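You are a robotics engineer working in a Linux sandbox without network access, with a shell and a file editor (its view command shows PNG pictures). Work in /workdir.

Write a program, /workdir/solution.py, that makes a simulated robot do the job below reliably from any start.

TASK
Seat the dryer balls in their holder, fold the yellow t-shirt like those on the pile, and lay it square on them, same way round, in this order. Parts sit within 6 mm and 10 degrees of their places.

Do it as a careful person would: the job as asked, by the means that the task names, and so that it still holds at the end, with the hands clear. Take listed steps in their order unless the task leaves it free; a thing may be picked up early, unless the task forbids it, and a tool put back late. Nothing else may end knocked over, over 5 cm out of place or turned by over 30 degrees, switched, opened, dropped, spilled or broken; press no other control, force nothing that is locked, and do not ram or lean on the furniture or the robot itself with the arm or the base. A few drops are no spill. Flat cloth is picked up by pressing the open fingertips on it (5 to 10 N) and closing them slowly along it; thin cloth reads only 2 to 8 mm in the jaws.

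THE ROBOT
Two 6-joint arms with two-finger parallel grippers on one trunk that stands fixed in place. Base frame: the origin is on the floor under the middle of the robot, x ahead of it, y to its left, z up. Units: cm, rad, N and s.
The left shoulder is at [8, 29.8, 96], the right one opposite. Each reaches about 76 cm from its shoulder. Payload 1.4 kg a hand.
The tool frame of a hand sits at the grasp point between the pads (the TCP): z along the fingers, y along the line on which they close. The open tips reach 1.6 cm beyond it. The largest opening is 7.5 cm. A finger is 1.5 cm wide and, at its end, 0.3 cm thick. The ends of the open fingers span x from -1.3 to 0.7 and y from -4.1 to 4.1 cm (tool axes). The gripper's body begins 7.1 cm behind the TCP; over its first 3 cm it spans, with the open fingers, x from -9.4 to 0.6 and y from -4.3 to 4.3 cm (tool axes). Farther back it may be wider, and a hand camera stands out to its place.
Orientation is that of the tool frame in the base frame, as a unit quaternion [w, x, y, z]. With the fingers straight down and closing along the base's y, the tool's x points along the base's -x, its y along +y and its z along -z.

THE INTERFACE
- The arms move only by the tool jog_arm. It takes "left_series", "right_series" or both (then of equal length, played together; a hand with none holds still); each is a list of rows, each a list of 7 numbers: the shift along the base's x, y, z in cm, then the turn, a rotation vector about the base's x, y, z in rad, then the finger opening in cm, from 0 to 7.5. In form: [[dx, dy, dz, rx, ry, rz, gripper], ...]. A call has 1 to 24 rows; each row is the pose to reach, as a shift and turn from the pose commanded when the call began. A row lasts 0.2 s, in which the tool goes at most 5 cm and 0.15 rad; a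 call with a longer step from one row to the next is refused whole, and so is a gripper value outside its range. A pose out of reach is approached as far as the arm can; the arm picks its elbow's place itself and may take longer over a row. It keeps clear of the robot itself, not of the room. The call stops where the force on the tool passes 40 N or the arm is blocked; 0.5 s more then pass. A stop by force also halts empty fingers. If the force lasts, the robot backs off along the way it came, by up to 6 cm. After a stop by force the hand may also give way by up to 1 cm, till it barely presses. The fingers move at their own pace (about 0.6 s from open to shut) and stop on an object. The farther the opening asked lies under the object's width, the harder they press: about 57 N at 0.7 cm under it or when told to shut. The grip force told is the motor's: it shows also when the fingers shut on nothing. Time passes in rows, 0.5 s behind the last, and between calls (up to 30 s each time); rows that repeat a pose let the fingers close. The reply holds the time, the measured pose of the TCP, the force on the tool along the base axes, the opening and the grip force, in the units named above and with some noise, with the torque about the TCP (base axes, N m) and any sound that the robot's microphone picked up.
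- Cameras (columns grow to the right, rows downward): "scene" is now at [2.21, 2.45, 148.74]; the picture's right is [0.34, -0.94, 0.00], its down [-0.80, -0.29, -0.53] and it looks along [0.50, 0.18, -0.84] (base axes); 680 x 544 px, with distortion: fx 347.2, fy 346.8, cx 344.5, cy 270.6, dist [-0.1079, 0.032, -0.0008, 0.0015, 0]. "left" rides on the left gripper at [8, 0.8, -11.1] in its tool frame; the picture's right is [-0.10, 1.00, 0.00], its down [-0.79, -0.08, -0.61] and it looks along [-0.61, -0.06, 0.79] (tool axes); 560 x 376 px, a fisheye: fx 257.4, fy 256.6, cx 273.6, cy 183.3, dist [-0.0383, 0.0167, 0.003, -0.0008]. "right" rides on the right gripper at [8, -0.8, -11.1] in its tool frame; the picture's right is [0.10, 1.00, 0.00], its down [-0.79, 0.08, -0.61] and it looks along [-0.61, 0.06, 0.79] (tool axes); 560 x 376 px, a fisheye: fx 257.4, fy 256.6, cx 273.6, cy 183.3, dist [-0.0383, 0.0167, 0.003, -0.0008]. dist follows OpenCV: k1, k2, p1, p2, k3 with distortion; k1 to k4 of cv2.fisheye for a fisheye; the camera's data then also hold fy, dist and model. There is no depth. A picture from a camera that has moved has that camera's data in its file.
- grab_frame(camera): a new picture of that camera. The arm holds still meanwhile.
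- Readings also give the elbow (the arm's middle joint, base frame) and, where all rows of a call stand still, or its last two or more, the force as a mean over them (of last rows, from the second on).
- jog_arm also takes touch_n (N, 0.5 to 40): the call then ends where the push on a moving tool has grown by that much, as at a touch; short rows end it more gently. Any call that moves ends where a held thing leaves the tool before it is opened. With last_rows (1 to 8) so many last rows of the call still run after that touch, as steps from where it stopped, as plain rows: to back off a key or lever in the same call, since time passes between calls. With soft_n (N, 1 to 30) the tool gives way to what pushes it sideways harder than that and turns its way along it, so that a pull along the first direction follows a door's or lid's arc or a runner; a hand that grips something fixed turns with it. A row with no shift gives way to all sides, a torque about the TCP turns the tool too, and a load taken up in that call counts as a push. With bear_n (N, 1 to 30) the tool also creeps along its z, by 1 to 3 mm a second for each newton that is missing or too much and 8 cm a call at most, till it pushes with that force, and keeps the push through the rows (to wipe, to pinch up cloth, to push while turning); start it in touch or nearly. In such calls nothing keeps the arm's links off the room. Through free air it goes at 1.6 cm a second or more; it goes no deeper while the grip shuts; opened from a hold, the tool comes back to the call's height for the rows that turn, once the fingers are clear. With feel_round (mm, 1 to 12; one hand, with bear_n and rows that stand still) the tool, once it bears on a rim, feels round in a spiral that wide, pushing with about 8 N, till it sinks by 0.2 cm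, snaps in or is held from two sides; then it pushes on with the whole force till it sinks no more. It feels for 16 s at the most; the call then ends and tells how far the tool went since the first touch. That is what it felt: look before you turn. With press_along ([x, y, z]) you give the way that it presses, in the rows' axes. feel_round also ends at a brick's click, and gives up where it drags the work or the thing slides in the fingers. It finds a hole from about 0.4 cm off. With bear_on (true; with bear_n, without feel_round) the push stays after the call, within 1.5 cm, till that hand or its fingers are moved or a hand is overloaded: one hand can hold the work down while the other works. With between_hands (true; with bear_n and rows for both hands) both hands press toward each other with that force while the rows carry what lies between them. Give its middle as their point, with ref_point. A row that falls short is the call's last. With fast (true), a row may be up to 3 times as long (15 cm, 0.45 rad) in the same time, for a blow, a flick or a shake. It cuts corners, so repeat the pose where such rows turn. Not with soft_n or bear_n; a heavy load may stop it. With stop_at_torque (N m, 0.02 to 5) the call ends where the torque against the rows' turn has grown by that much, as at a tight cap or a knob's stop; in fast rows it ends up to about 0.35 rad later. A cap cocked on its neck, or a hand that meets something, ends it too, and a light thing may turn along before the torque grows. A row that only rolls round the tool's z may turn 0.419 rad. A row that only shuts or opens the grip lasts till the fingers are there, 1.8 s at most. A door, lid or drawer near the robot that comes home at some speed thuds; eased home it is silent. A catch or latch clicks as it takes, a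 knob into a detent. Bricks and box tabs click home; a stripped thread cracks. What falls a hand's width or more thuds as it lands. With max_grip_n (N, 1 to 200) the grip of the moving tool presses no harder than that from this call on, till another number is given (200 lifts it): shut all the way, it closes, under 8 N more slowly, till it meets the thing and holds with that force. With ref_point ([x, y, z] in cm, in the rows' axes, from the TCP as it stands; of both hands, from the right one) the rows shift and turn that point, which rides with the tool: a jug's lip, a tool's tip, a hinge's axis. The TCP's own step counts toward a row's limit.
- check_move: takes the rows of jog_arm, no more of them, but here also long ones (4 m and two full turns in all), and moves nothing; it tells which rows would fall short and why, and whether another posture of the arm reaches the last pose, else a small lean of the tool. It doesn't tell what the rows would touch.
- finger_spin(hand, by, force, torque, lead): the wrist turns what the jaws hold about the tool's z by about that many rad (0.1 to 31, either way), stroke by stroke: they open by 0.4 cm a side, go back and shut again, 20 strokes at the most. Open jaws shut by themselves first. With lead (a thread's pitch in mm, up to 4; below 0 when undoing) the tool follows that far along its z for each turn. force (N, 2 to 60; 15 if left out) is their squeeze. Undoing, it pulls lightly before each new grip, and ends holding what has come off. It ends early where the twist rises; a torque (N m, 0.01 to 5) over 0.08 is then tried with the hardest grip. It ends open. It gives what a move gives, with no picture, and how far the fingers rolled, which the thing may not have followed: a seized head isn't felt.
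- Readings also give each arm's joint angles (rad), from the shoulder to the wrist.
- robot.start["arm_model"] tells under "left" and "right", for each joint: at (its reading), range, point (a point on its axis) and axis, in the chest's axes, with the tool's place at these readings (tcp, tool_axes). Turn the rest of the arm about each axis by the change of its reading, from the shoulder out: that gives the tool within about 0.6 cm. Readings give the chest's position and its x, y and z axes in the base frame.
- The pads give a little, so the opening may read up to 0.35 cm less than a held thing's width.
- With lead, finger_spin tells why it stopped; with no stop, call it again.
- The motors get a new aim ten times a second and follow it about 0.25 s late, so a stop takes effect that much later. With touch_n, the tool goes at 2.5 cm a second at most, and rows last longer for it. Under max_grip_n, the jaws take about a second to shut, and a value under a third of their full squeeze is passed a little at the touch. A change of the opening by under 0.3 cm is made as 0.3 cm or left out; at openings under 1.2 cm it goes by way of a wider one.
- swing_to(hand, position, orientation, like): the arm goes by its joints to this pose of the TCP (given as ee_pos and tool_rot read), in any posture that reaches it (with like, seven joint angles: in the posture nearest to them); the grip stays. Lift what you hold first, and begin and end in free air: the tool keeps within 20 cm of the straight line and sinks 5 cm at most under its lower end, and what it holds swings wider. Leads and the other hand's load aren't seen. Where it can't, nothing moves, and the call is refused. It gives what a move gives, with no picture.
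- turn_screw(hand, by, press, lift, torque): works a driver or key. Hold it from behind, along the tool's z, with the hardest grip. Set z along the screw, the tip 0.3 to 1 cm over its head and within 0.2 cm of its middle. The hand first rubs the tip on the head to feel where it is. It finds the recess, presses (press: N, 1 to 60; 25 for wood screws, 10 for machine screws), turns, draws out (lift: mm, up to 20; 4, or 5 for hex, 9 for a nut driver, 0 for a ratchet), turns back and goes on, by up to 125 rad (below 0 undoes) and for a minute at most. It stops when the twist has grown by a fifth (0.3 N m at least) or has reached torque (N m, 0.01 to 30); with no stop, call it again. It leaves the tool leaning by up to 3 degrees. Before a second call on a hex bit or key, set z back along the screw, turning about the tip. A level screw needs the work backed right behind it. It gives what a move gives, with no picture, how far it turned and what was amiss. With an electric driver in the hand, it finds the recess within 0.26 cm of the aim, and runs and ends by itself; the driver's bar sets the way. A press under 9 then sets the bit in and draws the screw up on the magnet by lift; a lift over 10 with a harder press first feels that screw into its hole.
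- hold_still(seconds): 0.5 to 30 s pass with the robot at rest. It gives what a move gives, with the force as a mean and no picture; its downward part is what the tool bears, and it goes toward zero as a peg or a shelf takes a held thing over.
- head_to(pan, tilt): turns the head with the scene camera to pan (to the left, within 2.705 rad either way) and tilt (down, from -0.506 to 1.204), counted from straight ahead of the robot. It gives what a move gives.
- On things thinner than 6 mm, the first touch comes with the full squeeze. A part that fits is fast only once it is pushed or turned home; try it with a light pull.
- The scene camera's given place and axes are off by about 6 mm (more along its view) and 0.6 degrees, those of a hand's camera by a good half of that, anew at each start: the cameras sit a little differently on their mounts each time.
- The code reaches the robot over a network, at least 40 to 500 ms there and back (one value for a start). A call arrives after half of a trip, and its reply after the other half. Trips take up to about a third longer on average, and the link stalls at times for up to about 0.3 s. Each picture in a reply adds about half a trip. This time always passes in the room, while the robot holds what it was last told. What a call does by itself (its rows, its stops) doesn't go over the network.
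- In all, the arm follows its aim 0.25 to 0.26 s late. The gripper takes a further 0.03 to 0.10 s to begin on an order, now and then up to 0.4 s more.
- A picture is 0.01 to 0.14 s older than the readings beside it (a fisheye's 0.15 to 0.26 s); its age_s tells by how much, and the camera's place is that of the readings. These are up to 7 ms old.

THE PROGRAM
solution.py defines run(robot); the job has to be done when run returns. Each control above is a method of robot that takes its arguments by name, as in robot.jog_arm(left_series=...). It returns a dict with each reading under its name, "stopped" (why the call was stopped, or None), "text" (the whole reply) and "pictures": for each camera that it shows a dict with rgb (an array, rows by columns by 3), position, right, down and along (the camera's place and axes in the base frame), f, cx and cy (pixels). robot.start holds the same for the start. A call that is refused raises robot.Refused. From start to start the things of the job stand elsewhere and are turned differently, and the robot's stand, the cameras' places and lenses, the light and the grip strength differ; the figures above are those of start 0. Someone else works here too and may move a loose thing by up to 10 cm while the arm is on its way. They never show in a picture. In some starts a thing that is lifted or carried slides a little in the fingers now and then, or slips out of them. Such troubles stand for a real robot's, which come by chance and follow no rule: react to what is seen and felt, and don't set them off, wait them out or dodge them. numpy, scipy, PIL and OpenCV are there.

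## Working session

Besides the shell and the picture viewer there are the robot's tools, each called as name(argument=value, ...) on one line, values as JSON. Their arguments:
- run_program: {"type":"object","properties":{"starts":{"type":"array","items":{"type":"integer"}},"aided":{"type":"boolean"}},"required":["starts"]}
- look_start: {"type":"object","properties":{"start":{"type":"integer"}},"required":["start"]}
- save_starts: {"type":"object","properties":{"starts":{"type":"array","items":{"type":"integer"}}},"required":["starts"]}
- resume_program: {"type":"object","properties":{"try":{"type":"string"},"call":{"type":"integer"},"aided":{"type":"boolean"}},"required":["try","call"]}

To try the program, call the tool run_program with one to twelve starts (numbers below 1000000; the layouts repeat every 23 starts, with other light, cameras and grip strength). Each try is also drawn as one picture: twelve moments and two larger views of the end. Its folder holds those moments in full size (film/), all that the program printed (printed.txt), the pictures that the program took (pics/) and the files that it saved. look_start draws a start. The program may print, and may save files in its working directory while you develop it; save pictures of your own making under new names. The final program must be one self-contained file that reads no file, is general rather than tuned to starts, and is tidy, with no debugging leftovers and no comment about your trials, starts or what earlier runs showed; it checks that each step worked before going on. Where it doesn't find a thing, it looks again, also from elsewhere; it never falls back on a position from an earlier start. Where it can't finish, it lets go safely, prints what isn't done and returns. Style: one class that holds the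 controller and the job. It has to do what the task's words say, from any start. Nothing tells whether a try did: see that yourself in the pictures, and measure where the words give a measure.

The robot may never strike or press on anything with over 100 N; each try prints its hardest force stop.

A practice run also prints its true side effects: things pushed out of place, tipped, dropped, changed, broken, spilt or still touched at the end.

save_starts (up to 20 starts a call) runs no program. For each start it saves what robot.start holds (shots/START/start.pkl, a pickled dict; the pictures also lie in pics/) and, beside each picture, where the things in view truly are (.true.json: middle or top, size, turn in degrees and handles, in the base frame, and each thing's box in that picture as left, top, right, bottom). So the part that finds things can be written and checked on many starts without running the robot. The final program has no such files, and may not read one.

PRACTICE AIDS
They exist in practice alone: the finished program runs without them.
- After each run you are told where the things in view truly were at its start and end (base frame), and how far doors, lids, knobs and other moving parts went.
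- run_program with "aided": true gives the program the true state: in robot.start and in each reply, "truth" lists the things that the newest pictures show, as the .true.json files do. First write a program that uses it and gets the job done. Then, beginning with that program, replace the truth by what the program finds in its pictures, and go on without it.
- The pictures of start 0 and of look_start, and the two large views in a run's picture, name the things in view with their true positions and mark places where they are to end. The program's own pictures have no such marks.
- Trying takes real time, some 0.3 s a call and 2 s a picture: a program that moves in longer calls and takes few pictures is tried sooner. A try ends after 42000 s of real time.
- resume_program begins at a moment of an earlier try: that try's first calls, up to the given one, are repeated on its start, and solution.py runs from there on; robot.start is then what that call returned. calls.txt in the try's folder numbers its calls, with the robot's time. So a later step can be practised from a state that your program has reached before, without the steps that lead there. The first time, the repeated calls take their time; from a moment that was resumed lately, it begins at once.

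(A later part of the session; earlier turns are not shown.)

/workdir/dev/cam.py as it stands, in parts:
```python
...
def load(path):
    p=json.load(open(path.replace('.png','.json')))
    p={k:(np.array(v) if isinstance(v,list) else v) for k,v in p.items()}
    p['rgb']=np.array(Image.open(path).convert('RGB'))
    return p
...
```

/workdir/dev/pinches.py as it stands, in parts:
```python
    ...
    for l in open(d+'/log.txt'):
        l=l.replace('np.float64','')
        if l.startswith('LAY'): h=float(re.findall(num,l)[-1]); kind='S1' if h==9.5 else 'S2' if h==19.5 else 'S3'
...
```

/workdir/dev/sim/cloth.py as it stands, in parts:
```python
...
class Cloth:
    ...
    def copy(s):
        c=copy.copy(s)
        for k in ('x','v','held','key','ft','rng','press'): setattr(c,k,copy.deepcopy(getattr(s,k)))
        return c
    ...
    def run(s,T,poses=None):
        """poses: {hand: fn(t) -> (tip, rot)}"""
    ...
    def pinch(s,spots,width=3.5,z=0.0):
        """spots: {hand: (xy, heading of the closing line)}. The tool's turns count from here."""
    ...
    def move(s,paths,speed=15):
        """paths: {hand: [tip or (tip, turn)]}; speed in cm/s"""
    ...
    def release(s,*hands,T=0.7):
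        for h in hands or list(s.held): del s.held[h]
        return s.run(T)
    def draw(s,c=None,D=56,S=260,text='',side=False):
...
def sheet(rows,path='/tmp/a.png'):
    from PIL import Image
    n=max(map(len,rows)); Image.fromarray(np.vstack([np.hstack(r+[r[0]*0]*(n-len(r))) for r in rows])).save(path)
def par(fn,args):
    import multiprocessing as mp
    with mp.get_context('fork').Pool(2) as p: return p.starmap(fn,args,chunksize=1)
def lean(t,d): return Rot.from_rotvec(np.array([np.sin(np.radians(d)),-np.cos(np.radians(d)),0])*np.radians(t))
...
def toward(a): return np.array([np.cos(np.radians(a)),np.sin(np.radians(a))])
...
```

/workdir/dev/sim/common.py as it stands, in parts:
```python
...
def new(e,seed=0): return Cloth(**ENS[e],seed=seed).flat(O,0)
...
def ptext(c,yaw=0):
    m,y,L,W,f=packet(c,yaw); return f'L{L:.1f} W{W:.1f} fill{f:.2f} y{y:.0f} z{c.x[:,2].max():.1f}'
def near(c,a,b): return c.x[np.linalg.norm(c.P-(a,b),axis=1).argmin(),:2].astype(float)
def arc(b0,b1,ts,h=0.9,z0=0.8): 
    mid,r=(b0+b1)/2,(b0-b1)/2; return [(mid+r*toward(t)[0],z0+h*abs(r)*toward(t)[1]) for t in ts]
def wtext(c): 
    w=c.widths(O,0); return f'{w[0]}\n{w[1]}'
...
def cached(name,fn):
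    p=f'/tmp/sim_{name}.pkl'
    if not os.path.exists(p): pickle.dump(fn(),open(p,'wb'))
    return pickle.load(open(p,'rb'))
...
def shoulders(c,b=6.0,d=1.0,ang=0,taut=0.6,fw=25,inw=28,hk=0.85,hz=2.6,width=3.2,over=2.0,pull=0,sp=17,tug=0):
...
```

View /tmp/a.png

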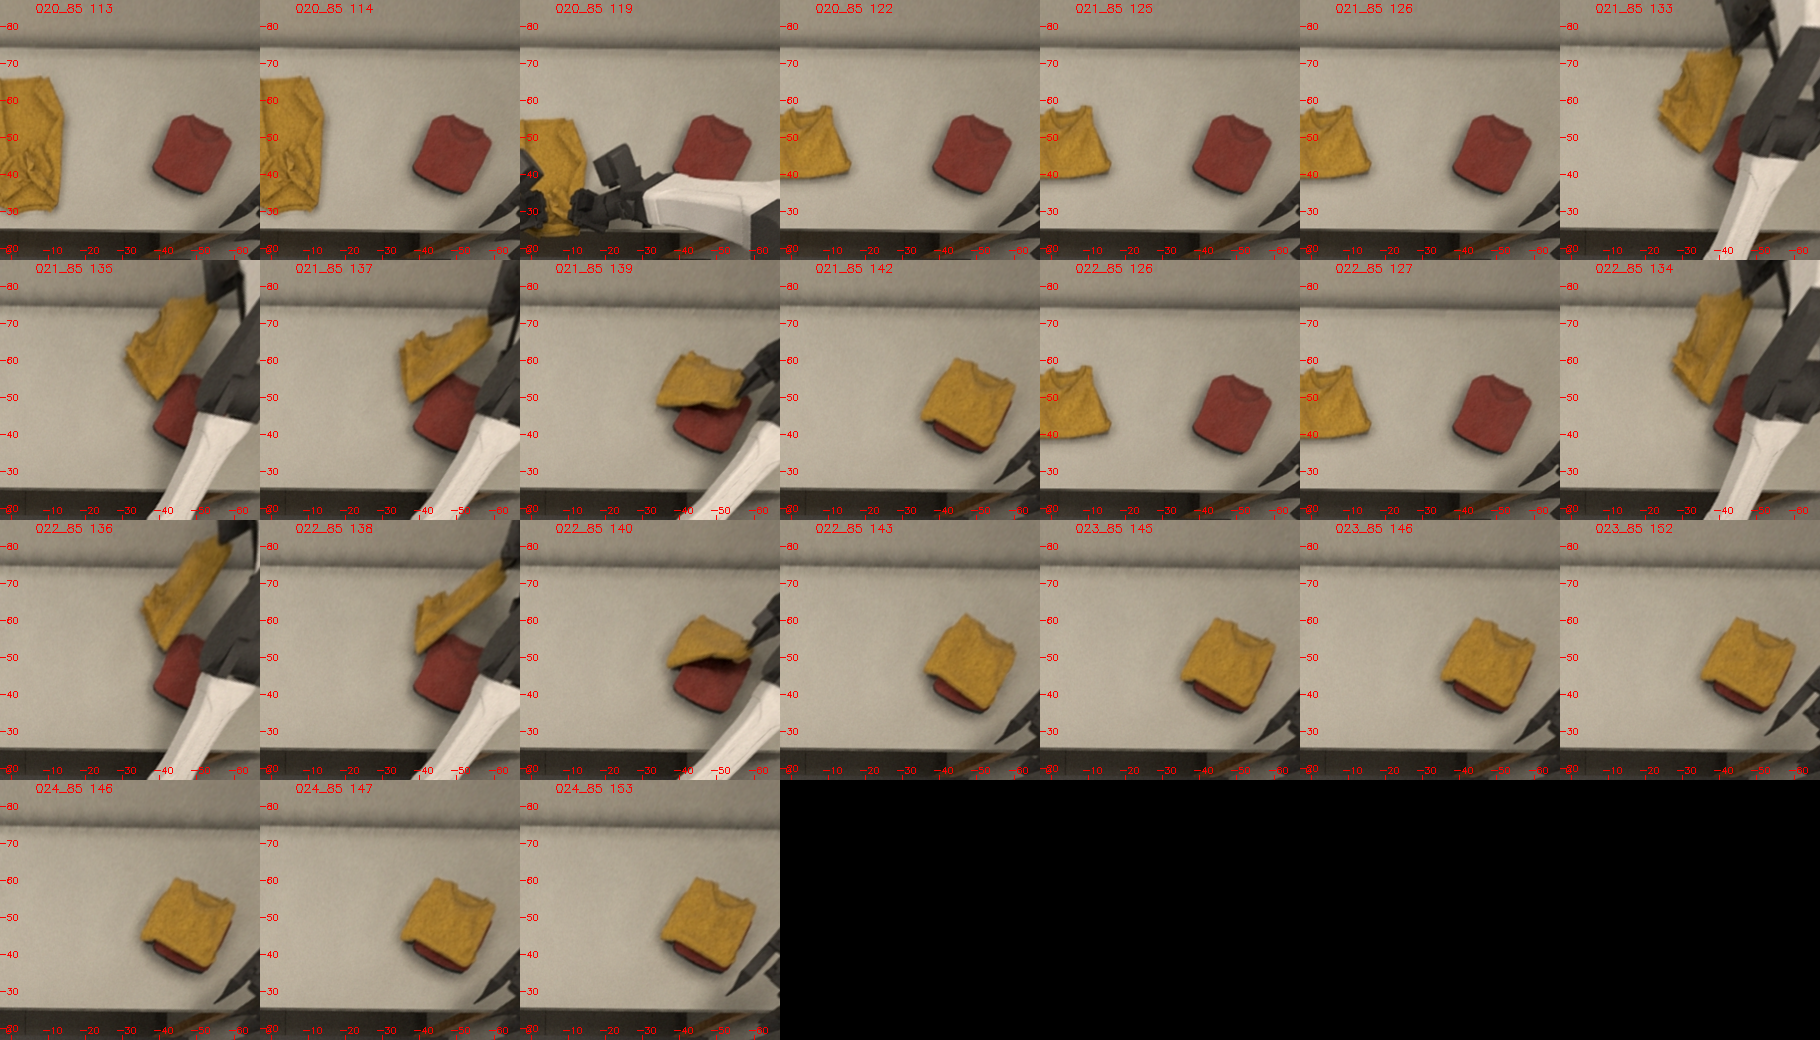

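```bash
cd /workdir; cat dev/pinches.py; for d in runs/030* runs/033*; do echo == $d; awk '/^HALF/{p=1} /^(CARRY|DRAG|LOOK|PUSH)/{p=0} p' $d/log.txt | sed 's/np.float64//g; s/array//g; s/  */ /g' | grep -E 'HALF|stance|closed|touch|STOP|refus' | cut -c1-190 | head -14; done | head -150
```

```text
import re,sys,glob,numpy as np
num=r'-?\d+\.?\d*(?:e-?\d+)?'
R=[]
for pat in sys.argv[1:]:
  for d in sorted(glob.glob(f'/workdir/runs/{pat}*')):
    kind='?'
    for l in open(d+'/log.txt'):
        l=l.replace('np.float64','')
        if l.startswith('LAY'): h=float(re.findall(num,l)[-1]); kind='S1' if h==9.5 else 'S2' if h==19.5 else 'S3'
        for k in ('SLEEVE','CORNER','HALF','DRAG','CARRY'):
            if l.startswith(k): kind=k
        if l.startswith('  stance'): st=[list(map(int,m)) for m in re.findall(r'\((-?\d+), (\d+), (\d+)\)',l)]; i=0
        if l.startswith('  closed'):
            hand=l.split()[1]; v=list(map(float,re.findall(num,l))); s=st[min(i,len(st)-1)]; i+=1
            r=np.hypot(v[1]-6,v[2]-(30 if hand=='left' else -30))
            if v[-1]<3: R.append((kind,hand,s[0],s[1],r,v[3],v[4],v[5],v[6],v[7],d[-12:]))
for key,name in ((lambda r:r[0]+' '+r[1],'kind'),(lambda r:r[3],'tilt')):
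    print(name,{k:f'{sum(r[9]<.08 for r in R if key(r)==k)}/{sum(1 for r in R if key(r)==k)}' for k in sorted({key(r) for r in R})})
for r in R:
    if r[9]<.08: print(r[10],r[0],r[1],'yaw',r[2],'tilt',r[3],'r',round(r[4]),'z',r[5],'F',r[6:9])
== runs/030_start253
HALF 37.53 pull 11.23 {'left': ([34.9, -5.1]), 'right': ([35.3, 6.5])}
 stance [(-80, 43, 43), (80, 20, 40)] gap 16.56 cost 22.7
 touch left [36.3 15.8 74.9] target [35.5 16.6 73.9] goal [34.9 16.4] [-1.0, 1.7, 6.9]
 touch right [35. 5.7 74.8] target [34.9 5.6 74. ] goal [35. 6.2] [-1.1, -1.7, 4.6]
 closed left 249.5 [34.8 16.7 74.8] [0.1, 1.5, 4.1] 0.0
 closed right 249.5 [35.5 6.4 74.8] [-0.9, -0.8, 5.9] 0.24
HALF 36.8 pull 11.24 {'left': ([34.2, -6.3]), 'right': ([34.2, 5.5])}
 stance [(-80, 43, 43), (80, 20, 38)] gap 16.78 cost 19.41
 touch left [36.9 16.7 74.9] target [36.1 17.2 73.9] goal [35.2 17.2] [-2.2, 1.5, 7.7]
 touch right [36.3 6.2 74.9] target [36.1 6. 74. ] goal [36.2 6.6] [-0.9, -1.3, 5.1]
 closed left 268.0 [35.1 17.4 74.8] [1.0, 0.6, 3.5] 0.0
 closed right 268.0 [36.6 7.1 75. ] [0.5, 0.6, 6.4] 0.38
HALF 36.8 pull 11.19 {'left': ([34. , -6.8]), 'right': ([33.8, 5. ])}
 stance [(-80, 36, 36), (80, 28, 40)] gap 17.03 cost 9.8
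== runs/030_start254
== runs/030_start255
HALF 39.63 pull 11.68 {'left': ([36.9, -6.1]), 'right': ([36.6, 6.6])}
 stance [(-80, 28, 42), (80, 28, 29)] gap 17.01 cost 4.2
 touch left [34.6 -9.5 75.1] target [34.2 -8.9 74.2] goal [35.2 -9.3] [-0.7, 1.4, 3.2]
 touch right [ 36.4 -21.6 74.1] target [ 35.9 -21.7 73.4] goal [ 36. -21.1] [-4.2, -1.6, 8.9]
 closed left 354.6 [34.9 -9.3 74.9] [-0.5, 1.4, 6.5] 0.29
 closed right 354.6 [ 36.5 -20.8 74. ] [-1.0, -2.0, 6.4] 0.26
== runs/030_start257
HALF 37.47 pull 4.6 {'left': ([35. , -6.5]), 'right': ([34.7, 5.7])}
 stance [(-80, 36, 46), (80, 28, 29)] gap 17.09 cost 9.8
 touch left [ 26.4 -14.4 76.3] target [ 25.9 -13.3 74.5] goal [ 26.9 -12.3] [-0.9, 1.5, 5.2]
 touch right [ 29.9 -23.8 74.6] target [ 29.4 -24.1 73.4] goal [ 29.5 -23.5] [-5.6, -2.9, 22.2]
 closed left 233.2 [ 26.5 -11. 75.9] [0.2, 0.9, 3.0] 0.0
 closed right 233.2 [ 30.3 -23.6 74.7] [-1.3, -3.1, 15.3] 0.31
HALF 37.14 pull 4.8 {'left': ([34.5, -7. ]), 'right': ([35.1, 4.6])}
 stance [(-80, 28, 43), (80, 43, 43)] gap 17.64 cost 14.7
 touch left [ 26.5 -13.5 75.9] target [ 26.1 -12.7 74.2] goal [ 26.8 -13.2] [-2.2, 1.8, 5.2]
 touch right [ 29.3 -22.1 74.9] target [ 28.6 -22.9 73.9] goal [ 28.7 -22.3] [-1.6, -1.5, 12.0]
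 closed left 253.8 [ 26.7 -12.9 75.7] [-0.4, 0.9, 4.5] 0.0
 closed right 253.8 [ 28.7 -22.5 74.9] [0.8, -2.2, 5.0] 0.26
HALF 37.36 pull 4.6 {'left': ([34.6, -7.2]), 'right': ([34.6, 4.3])}
 stance [(-80, 28, 43), (80, 43, 43)] gap 17.59 cost 14.7
== runs/030_start258
== runs/030_start261
== runs/030_start262
HALF 36.47 pull 11.24 {'left': ([34.1, -3.6]), 'right': ([34.3, 7.7])}
 stance [(-110, 43, 57), (80, 28, 37)] gap 17.68 cost 44.7
 touch left [39.8 -8.9 76.1] target [39.5 -8.2 74.7] goal [38.2 -8.9] [0.1, 1.5, 4.2]
 touch right [ 41.7 -18.8 74.1] target [ 41.2 -18.9 73.4] goal [ 41.3 -18.3] [-2.4, -0.6, 4.7]
 closed left 274.1 [38.2 -9. 76.1] [0.4, 0.7, 4.8] 0.0
 closed right 274.1 [ 42.1 -18. 74.1] [0.9, -1.0, 6.1] 0.31
HALF 36.49 pull 11.34 {'left': ([34.3, -3. ]), 'right': ([33. , 8.3])}
 stance [(-110, 43, 57), (80, 28, 35)] gap 17.5 cost 44.7
 touch left [39.7 -9.3 76.1] target [39.5 -8.8 74.7] goal [39.3 -9.4] [-0.6, 0.8, 4.5]
 touch right [ 42.9 -19.2 74.1] target [ 42.6 -19.3 73.4] goal [ 42.7 -18.7] [-1.8, 0.4, 4.7]
 closed left 306.7 [39.4 -9.4 76.1] [-0.3, 0.8, 3.9] 0.34
 closed right 306.7 [ 43.5 -18.5 74.1] [0.4, -1.2, 7.4] 0.3
== runs/030_start263
== runs/030_start265
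== runs/030_start268
== runs/030_start269
HALF 38.86 pull 5.47 {'left': ([36.5, -7.7]), 'right': ([35.6, 5.4])}
 stance [(-80, 28, 39), (80, 28, 29)] gap 16.95 cost 4.99
 touch left [30.1 1.1 74.6] target [29.4 2. 73.4] goal [30.2 2.3] [-0.9, 0.9, 6.1]
 touch right [ 30.7 -10.3 75.5] target [ 29.9 -10.8 74.2] goal [ 30. -10.2] [-4.2, -1.1, 13.1]
 closed left 234.5 [28.9 3.3 74.3] [-2.2, 2.9, 9.8] 0.0
 closed right 234.5 [ 29.8 -10.3 75.4] [-0.3, -1.0, 8.7] 0.0
HALF 38.89 pull 5.5 {'left': ([36.4, -7.9]), 'right': ([36. , 4.1])}
 stance [(-80, 28, 39), (80, 36, 36)] gap 17.48 cost 9.8
 STOPPED 245.0 None [('right hand out of reach, approached as far as the arm can', "row 11 (row 11: the arm would meet the robot's body; short by 0.3 cm and 0.017 rad)")] [([23.6, 25.2, 92.5
 STOPPED 245.8 None [('right hand out of reach, approached as far as the arm can', "row 1 (row 1: the arm would meet the robot's body; short by 1.5 cm and 0.0 rad)")] [([23.8, 24. , 91.6]), 
 touch left [23.8 24. 91.6] target [29.6 2.2 74.2] goal [29.7 1.6] [-0.3, 0.7, 0.7]
 touch right [ 19.2 -31.8 92.7] target [29.7 -9.4 74.5] goal [29.8 -8.8] [0.2, 0.0, 0.7]
 STOPPED 247.2 None [('right hand out of reach, approached as far as the arm can', "row 1 (row 1: the arm would meet the robot's body; short by 4.0 cm and 0.0 rad)")] [([24.6, 20.4, 91.7]), 
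 STOPPED 248.3 None [('right hand out of reach, approached as far as the arm can', "row 1 (row 1: the arm would meet the robot's body; short by 4.4 cm and 0.0 rad)")] [([25.5, 16.8, 91.9]), 
== runs/030_start273
== runs/033_start276
== runs/033_start280
HALF 39.22 pull 8.83 {'left': ([35.2, -6.1]), 'right': ([37.7, 6.1])}
 stance [(-86, 10, 49)] gap 99 cost 12.0
 touch left [ 33.4 -11.5 74.7] target [ 33.4 -11.4 73.7] goal [ 32.6 -11.9] [-0.9, -0.6, 4.7]
 closed left 218.9 [ 33.5 -11.8 74.6] [0.1, 0.2, 7.8] 0.1
 stance [(94, 0, 31)] gap 99 cost 0.0
 touch right [ 32. -22.6 74.2] target [ 31.9 -22.5 73.4] goal [ 31.3 -21.5] [-2.2, 0.8, 10.0]
 closed right 230.3 [ 32.1 -21.5 74.1] [-0.4, -0.7, 7.9] 0.2
== runs/033_start282
HALF 37.91 pull 8.96 {'left': ([36.6, -6.1]), 'right': ([36.4, 6.1])}
 stance [(-86, 0, 38)] gap 99 cost 0.0
 touch left [32.4 1.4 74.6] target [32.3 1.4 73.4] goal [32. 1.7] [-1.1, 1.2, 6.7]
 closed left 233.7 [32.7 1.5 74.6] [0.5, -0.6, 7.5] 0.0
 stance [(-86, 0, 38)] gap 99 cost 0.0
 touch left [32.2 1.6 74.6] target [32.1 1.6 73.4] goal [31.8 2. ] [-3.1, 3.1, 7.5]
 closed left 249.9 [32.5 1.9 74.6] [0.1, 0.9, 4.7] 0.0
HALF 38.28 pull 8.17 {'left': ([37. , -6.1]), 'right': ([36.6, 6.1])}
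 stance [(-86, 0, 37)] gap 99 cost 0.0
 touch left [31.1 2.1 74.5] target [31.1 2.1 73.4] goal [31.2 1.8] [-1.9, -0.1, 6.7]
 closed left 266.4 [31.6 1.8 74.5] [-0.7, 0.4, 5.5] 0.18
 stance [(94, 0, 35)] gap 99 cost 0.0
 touch right [ 32.6 -10.1 74.3] target [ 32.6 -10.1 73.4] goal [ 32.2 -10.5] [-0.5, 1.8, 6.8]
 closed right 278.5 [ 32.9 -10.4 74.3] [-0.4, 0.6, 7.8] 0.25
== runs/033_start284
== runs/033_start285
== runs/033_start286
HALF 38.77 pull 7.37 {'left': ([37.2, -6.1]), 'right': ([36.6, 6.1])}
 stance [(-94, 0, 32)] gap 99 cost 0.0
 touch left [31. 17.5 74.4] target [31. 17.4 73.4] goal [30.9 17.4] [-3.5, -0.2, 11.9]
 closed left 210.0 [31.9 17.3 74.4] [-0.5, -0.8, 9.0] 0.42
 stance [(86, 0, 41)] gap 99 cost 0.0
 STOPPED 218.0 None [('right hand out of reach, approached as far as the arm can', 'row 5 (row 5: the arm would meet the other arm; short by 0.6 cm and 0.0 rad)')] [([31. , 5. , 74.6])]
 touch right [31. 5. 74.6] target [30.9 4.9 73.4] goal [31.1 4.8] [-0.9, -0.4, 2.4]
 STOPPED 219.6 None [('right hand out of reach, approached as far as the arm can', 'row 5 (row 5: the arm would meet the other arm; short by 0.6 cm and 0.0 rad)')] [([31. , 4.6, 74.5])]
 closed right 219.6 [31. 4.6 74.5] [-0.8, -0.3, 3.6] 3.17
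== runs/033_start288
== runs/033_start289
HALF 39.38 pull 8.6 {'left': ([37.8, -6.1]), 'right': ([36.4, 6.1])}
 stance [(-91, 0, 37)] gap 99 cost 0.0
 touch left [30.3 1.7 74.6] target [30.2 1.8 73.4] goal [30. 2.1] [-1.1, 0.6, 7.5]
 closed left 234.9 [30.5 2. 74.6] [0.0, -0.1, 5.4] 0.24
 stance [(89, 0, 31)] gap 99 cost 0.0
 touch right [31.7 -9.8 74.2] target [31.7 -9.7 73.4] goal [ 31.5 -10.4] [-2.1, -0.4, 7.2]
 closed right 247.0 [ 32.2 -10.5 74.1] [-0.4, -0.3, 6.0] 0.43
== runs/033_start290
HALF 38.33 pull 15.16 {'left': ([36.6, -6.1]), 'right': ([36.5, 6.1])}
 stance [(-96, 0, 35)] gap 99 cost 0.0
 touch left [38.9 12. 74.6] target [38.8 12.1 73.4] goal [38.4 11.8] [-1.9, 0.5, 7.1]
 closed left 236.9 [39. 11.7 74.6] [-0.2, -0.3, 6.8] 0.13
 stance [(84, 0, 36)] gap 99 cost 0.0
 STOPPED 245.4 None [('right hand out of reach, approached as far as the arm can', 'row 4 (row 4: the arm would meet the other arm; short by 0.3 cm and 0.0 rad)')] [([37.6, 0.8, 74.7])]
 touch right [37.6 0.8 74.7] target [37.7 0.6 73.4] goal [36.9 0.4] [1.9, 1.0, 3.5]
 STOPPED 247.6 None [('right hand out of reach, approached as far as the arm can', 'row 5 (row 5: the arm would meet the other arm; short by 0.8 cm and 0.0 rad)')] [([37.1, 0.1, 74.6])]
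 closed right 247.6 [37.1 0.1 74.6] [-0.9, 1.3, 3.4] 3.17
== runs/033_start292
HALF 37.95 pull 12.17 {'left': ([32.4, -6.1]), 'right': ([35.5, 6.1])}
 stance [(-94, 0, 29)] gap 99 cost 0.0
 touch left [37.8 3.9 74.5] target [37.6 4. 73.4] goal [37.4 4.5] [-2.5, 1.4, 5.2]
 closed left 233.9 [38.2 4.2 74.4] [-1.6, 1.4, 5.3] 0.0
 stance [(-94, 0, 29)] gap 99 cost 0.0
 touch left [37.6 4.2 74.4] target [37.5 4.3 73.4] goal [37.3 4.5] [-1.4, 0.2, 6.7]
 closed left 249.6 [38. 4.4 74.3] [-1.6, 0.6, 5.6] 0.0
HALF 37.5 pull 11.76 {'left': ([32.4, -6.1]), 'right': ([35.6, 6.1])}
 stance [(-95, 0, 31)] gap 99 cost 0.0
 touch left [37.2 4.7 74.3] target [37.2 4.7 73.4] goal [35.9 4.5] [-2.3, 0.8, 3.6]
 closed left 266.0 [36.7 4.2 74.3] [1.1, 0.4, 5.1] 0.0
 stance [(-95, 0, 29)] gap 99 cost 0.0
 touch left [36.4 4.6 74.4] target [36.4 4.6 73.4] goal [35.3 4.8] [-1.1, 1.6, 5.5]
 closed left 282.4 [35.5 4.8 74.2] [-0.2, -0.1, 6.1] 0.0
== runs/033_start295
HALF 38.48 pull 14.81 {'left': ([37.3, -6.1]), 'right': ([36.9, 6.1])}
 stance [(-91, 0, 34)] gap 99 cost 0.0
 touch left [36.7 6.8 74.4] target [36.7 6.6 73.4] goal [36.8 5.6] [-0.3, -0.5, 8.0]
 closed left 257.6 [37.4 5.7 74.6] [-1.6, 0.0, 6.2] 0.23
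 stance [(89, 0, 35)] gap 99 cost 0.0
 touch right [36.8 -5.8 74.4] target [36.8 -5.8 73.4] goal [36.9 -6.3] [-2.0, -0.8, 6.7]
 closed right 269.9 [37.5 -6.1 74.4] [-1.3, 0.1, 6.1] 0.23
```

```bash
cd /workdir/dev/sim; cat > y2.py <<'E'
from common import *
def side2(c,s,grip=(26.3,19.3),end=0.3,hem=6.2,ln=0,hk=0.65,wd=3.2,da=0,lnh=0,zc=2.3,hh=0.8,hb=11.7,ha=105):
    a,b=near(c,grip[0],grip[1]*s); b*=s; a2,b2=near(c,1.1,hb*s); b2*=s; a2=1.1+near(c,0,hb*s)[0]; b2=s*near(c,0,13.6*s)[1]-13.6+hb
    c.pinch({'c':((a,s*b),37*s),'h':((a2,s*b2),ha*s)},wd); ts=(35,80,130); K=(0.2,0.5,0.8,1)
    c.move({'c':[((a+da*t,s*q,z),lean(ln*t,90*s)) for (q,z),t in zip(arc(b,end,ts,hk)+[(end,zc)],K)],'h':[((a2-0.3,s*q,z),lean(lnh*t,90*s)) for (q,z),t in zip(arc(b2,hem,ts,hh)+[(hem,1.5)],K)]},16); return c.release()
def mk(e,**k):
    c=new(e)
    for s in (1,-1): side2(c,s,**k)
    return c
V=[{},dict(hem=7,end=1),dict(hem=7,end=1,lnh=20),dict(hem=6.5,ha=135),dict(hem=6.5,ha=65),dict(hem=6.2,hb=12.5,grip=(27.5,19.8),end=-0.5)]
def f(e,v):
    c=mk(e,**V[v]); pickle.dump(c,open(f'/tmp/sim_y2_{e}_{v}.pkl','wb'))
    return c.draw(D=44,text=str(V[v])+'\n'+wtext(c))
if __name__=='__main__':
    r=par(f,[(e,v) for e in range(4) for v in range(len(V))]); n=len(V); sheet([r[i:i+n] for i in range(0,len(r),n)])
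E
time python3 y2.py; cp /tmp/a.png /tmp/a1.png
cat > y3.py <<'E'
from common import *
V=[dict(ang=0,d=1.0,b=5.8,inw=28,fw=25),dict(ang=90,d=1.1,b=5.5),dict(ang=-45,d=1.7,b=5.8),dict(ang=-60,d=1.5,b=5.6),dict(ang=-45,d=1.7,b=5.8,taut=1.2),dict(ang=-45,d=1.7,b=5.8,fw=-15),dict(ang=45,d=1.5,b=5.8)]
def f(e,v):
    c=pickle.load(open(f'/tmp/sim_y2_{e}_0.pkl','rb')); shoulders(c,**{**dict(hk=0.6,inw=0,fw=10),**V[v]})
    return c.draw(D=30,text=str(list(V[v].values()))+'\n'+ptext(c))
if __name__=='__main__':
    r=par(f,[(e,v) for e in range(4) for v in range(len(V))]); n=len(V); sheet([r[i:i+n] for i in range(0,len(r),n)])
E
time python3 y3.py
```

```text
real	0m38.254s
user	1m14.566s
sys	0m0.124s

real	0m39.358s
user	1m16.799s
sys	0m0.062s
```

View /tmp/a1.png

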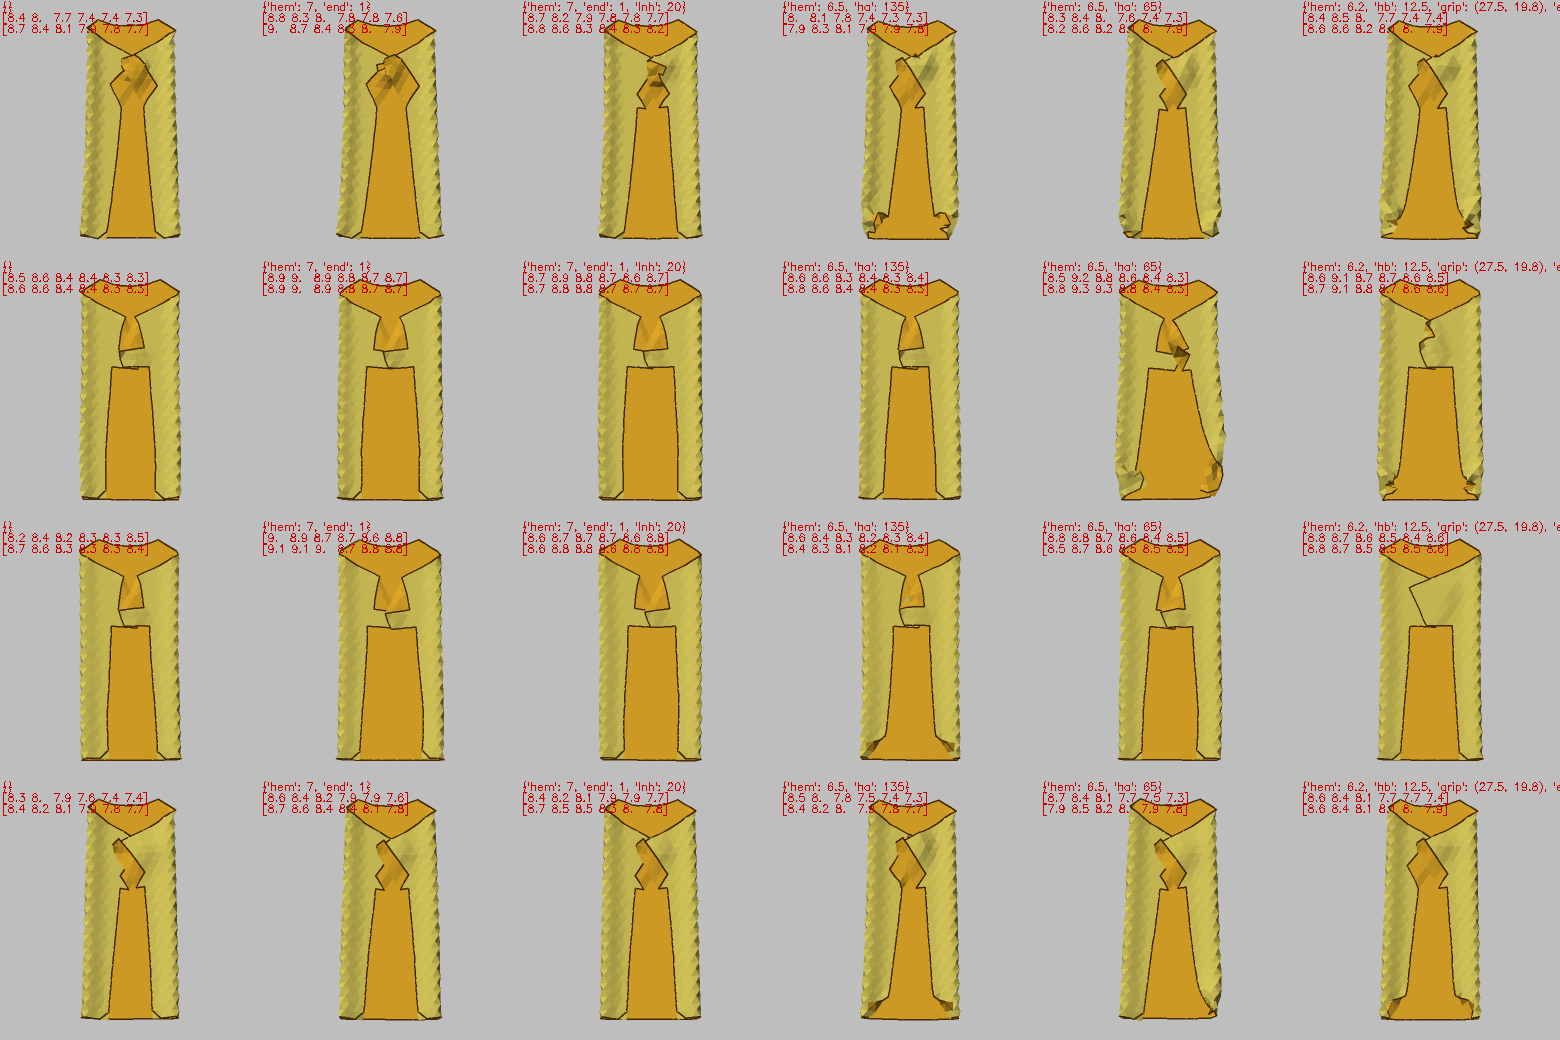

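View /tmp/a.png

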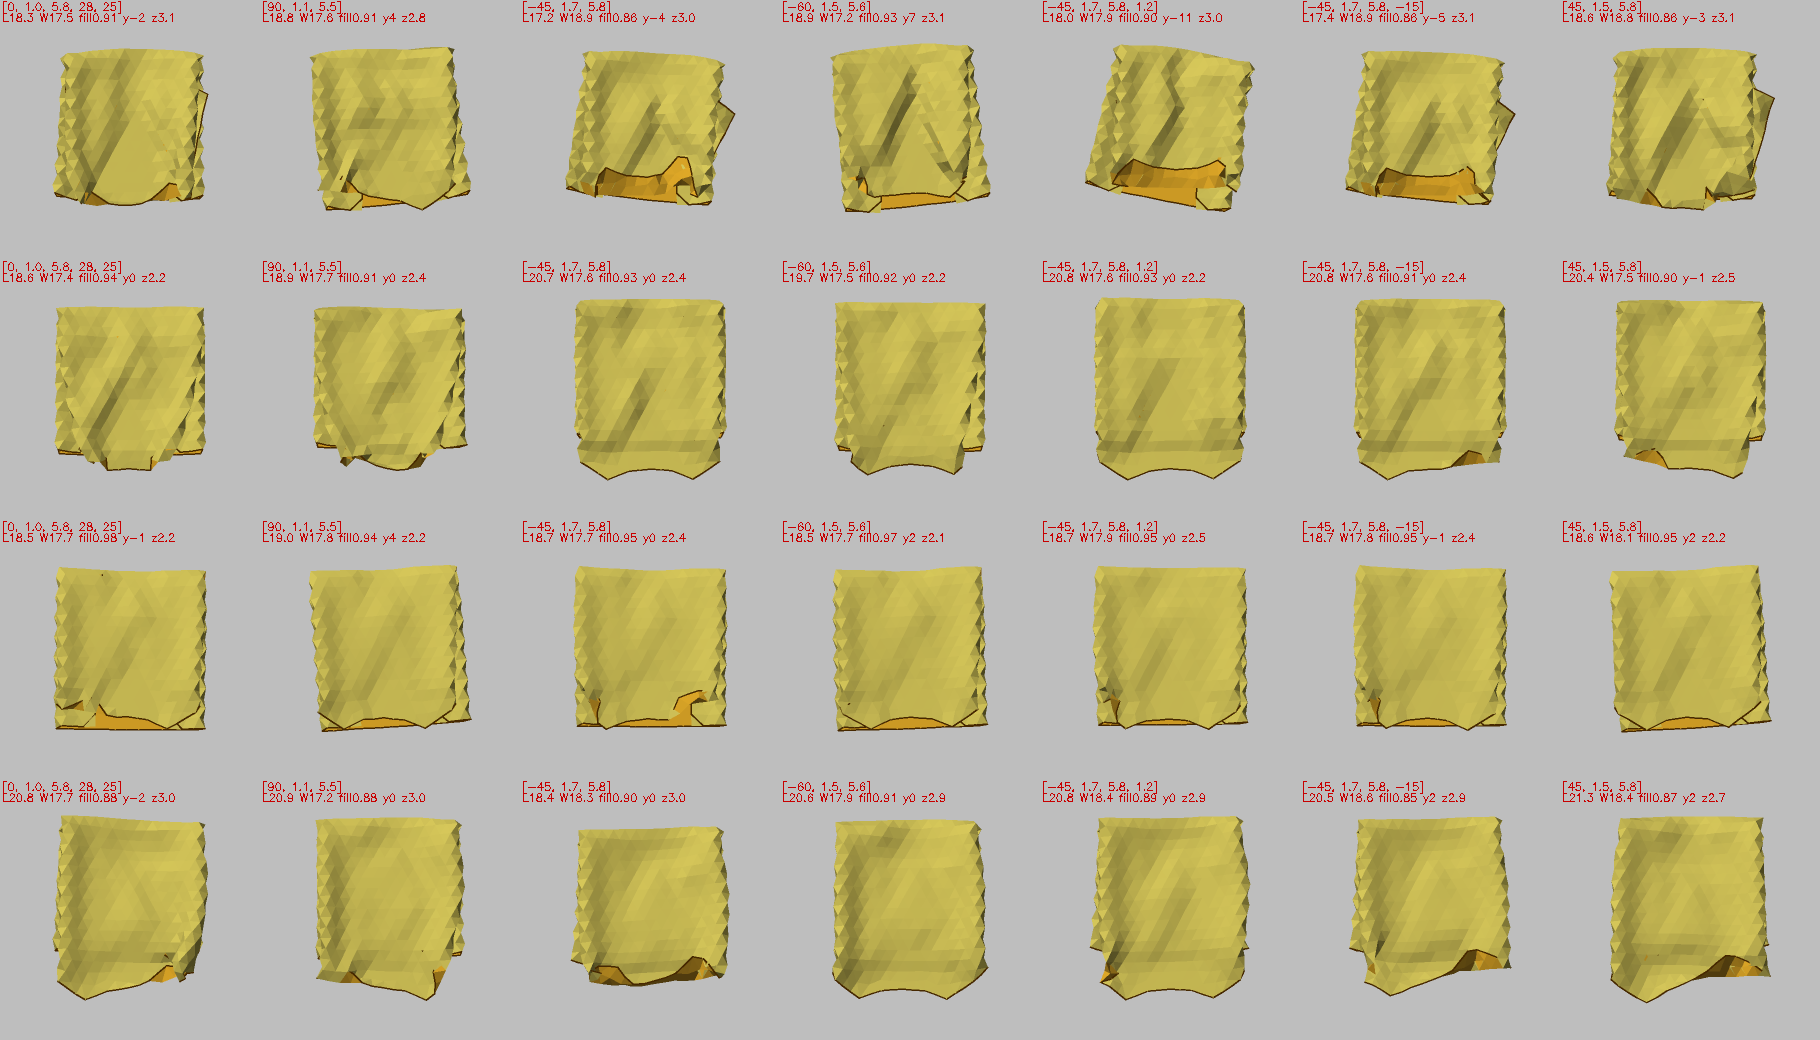

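```bash
cd /workdir/dev/sim; cat >> common.py <<'E'
def press(c,k,xy,ang,gap=7.5):
    u=np.array([*toward(ang),0]); w=np.array([-u[1],u[0],0]); tip=np.array([*xy,0.]); d=c.x-tip
    i=np.where((abs(abs(d@u)-gap/2)<0.7)&(abs(d@w)<0.9))[0]; l1=d[i].copy(); l1[:,2]=np.minimum(l1[:,2],0.2+0.45*l1[:,2])
    c.held[k]=dict(i=i,l0=d[i],l1=l1,k=0,tip=tip,rot=Rot.identity()); return c.run(0.6)
E
cat > y4.py <<'E'
from y2 import *
def f(e,v):
    c=cached(f'one{e}',lambda:side2(new(e),1))
    if v==0: press(c,0,(19,5.5),0); c.move({0:[(19,13.5,0)]},6); t='slide one hand a19'
    if v==1: press(c,0,(22,5),0); c.move({0:[(22,13,0)]},6); t='slide one hand a22'
    if v==2: press(c,0,(8,6),0); press(c,1,(29,5),0); c.move({0:[(8,14,0)],1:[(29,13,0)]},6); t='two'
    if v>2:
        c=pickle.load(open(f'/tmp/sim_y2_{e}_0.pkl','rb')); c.x[:,:2]=-c.x[:,:2]+(65,0); c.key=c.key[:0]; c.edge=33; c.run(1.0)
        if v==3: return c.draw(D=50,text='over')
        x=(0,0,0,0,47,53)[v]; press(c,0,(x,0),90); c.move({0:[(x+8,0,0)]},6); t=f'push {x}'
    c.release(); return c.draw(D=50,text=t)
if __name__=='__main__':
    n=6; r=par(f,[(e,v) for e in range(4) for v in range(n)]); sheet([r[i:i+n] for i in range(0,len(r),n)])
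E
time python3 y4.py
```

```text
real	0m24.251s
user	0m47.596s
sys	0m0.085s
```

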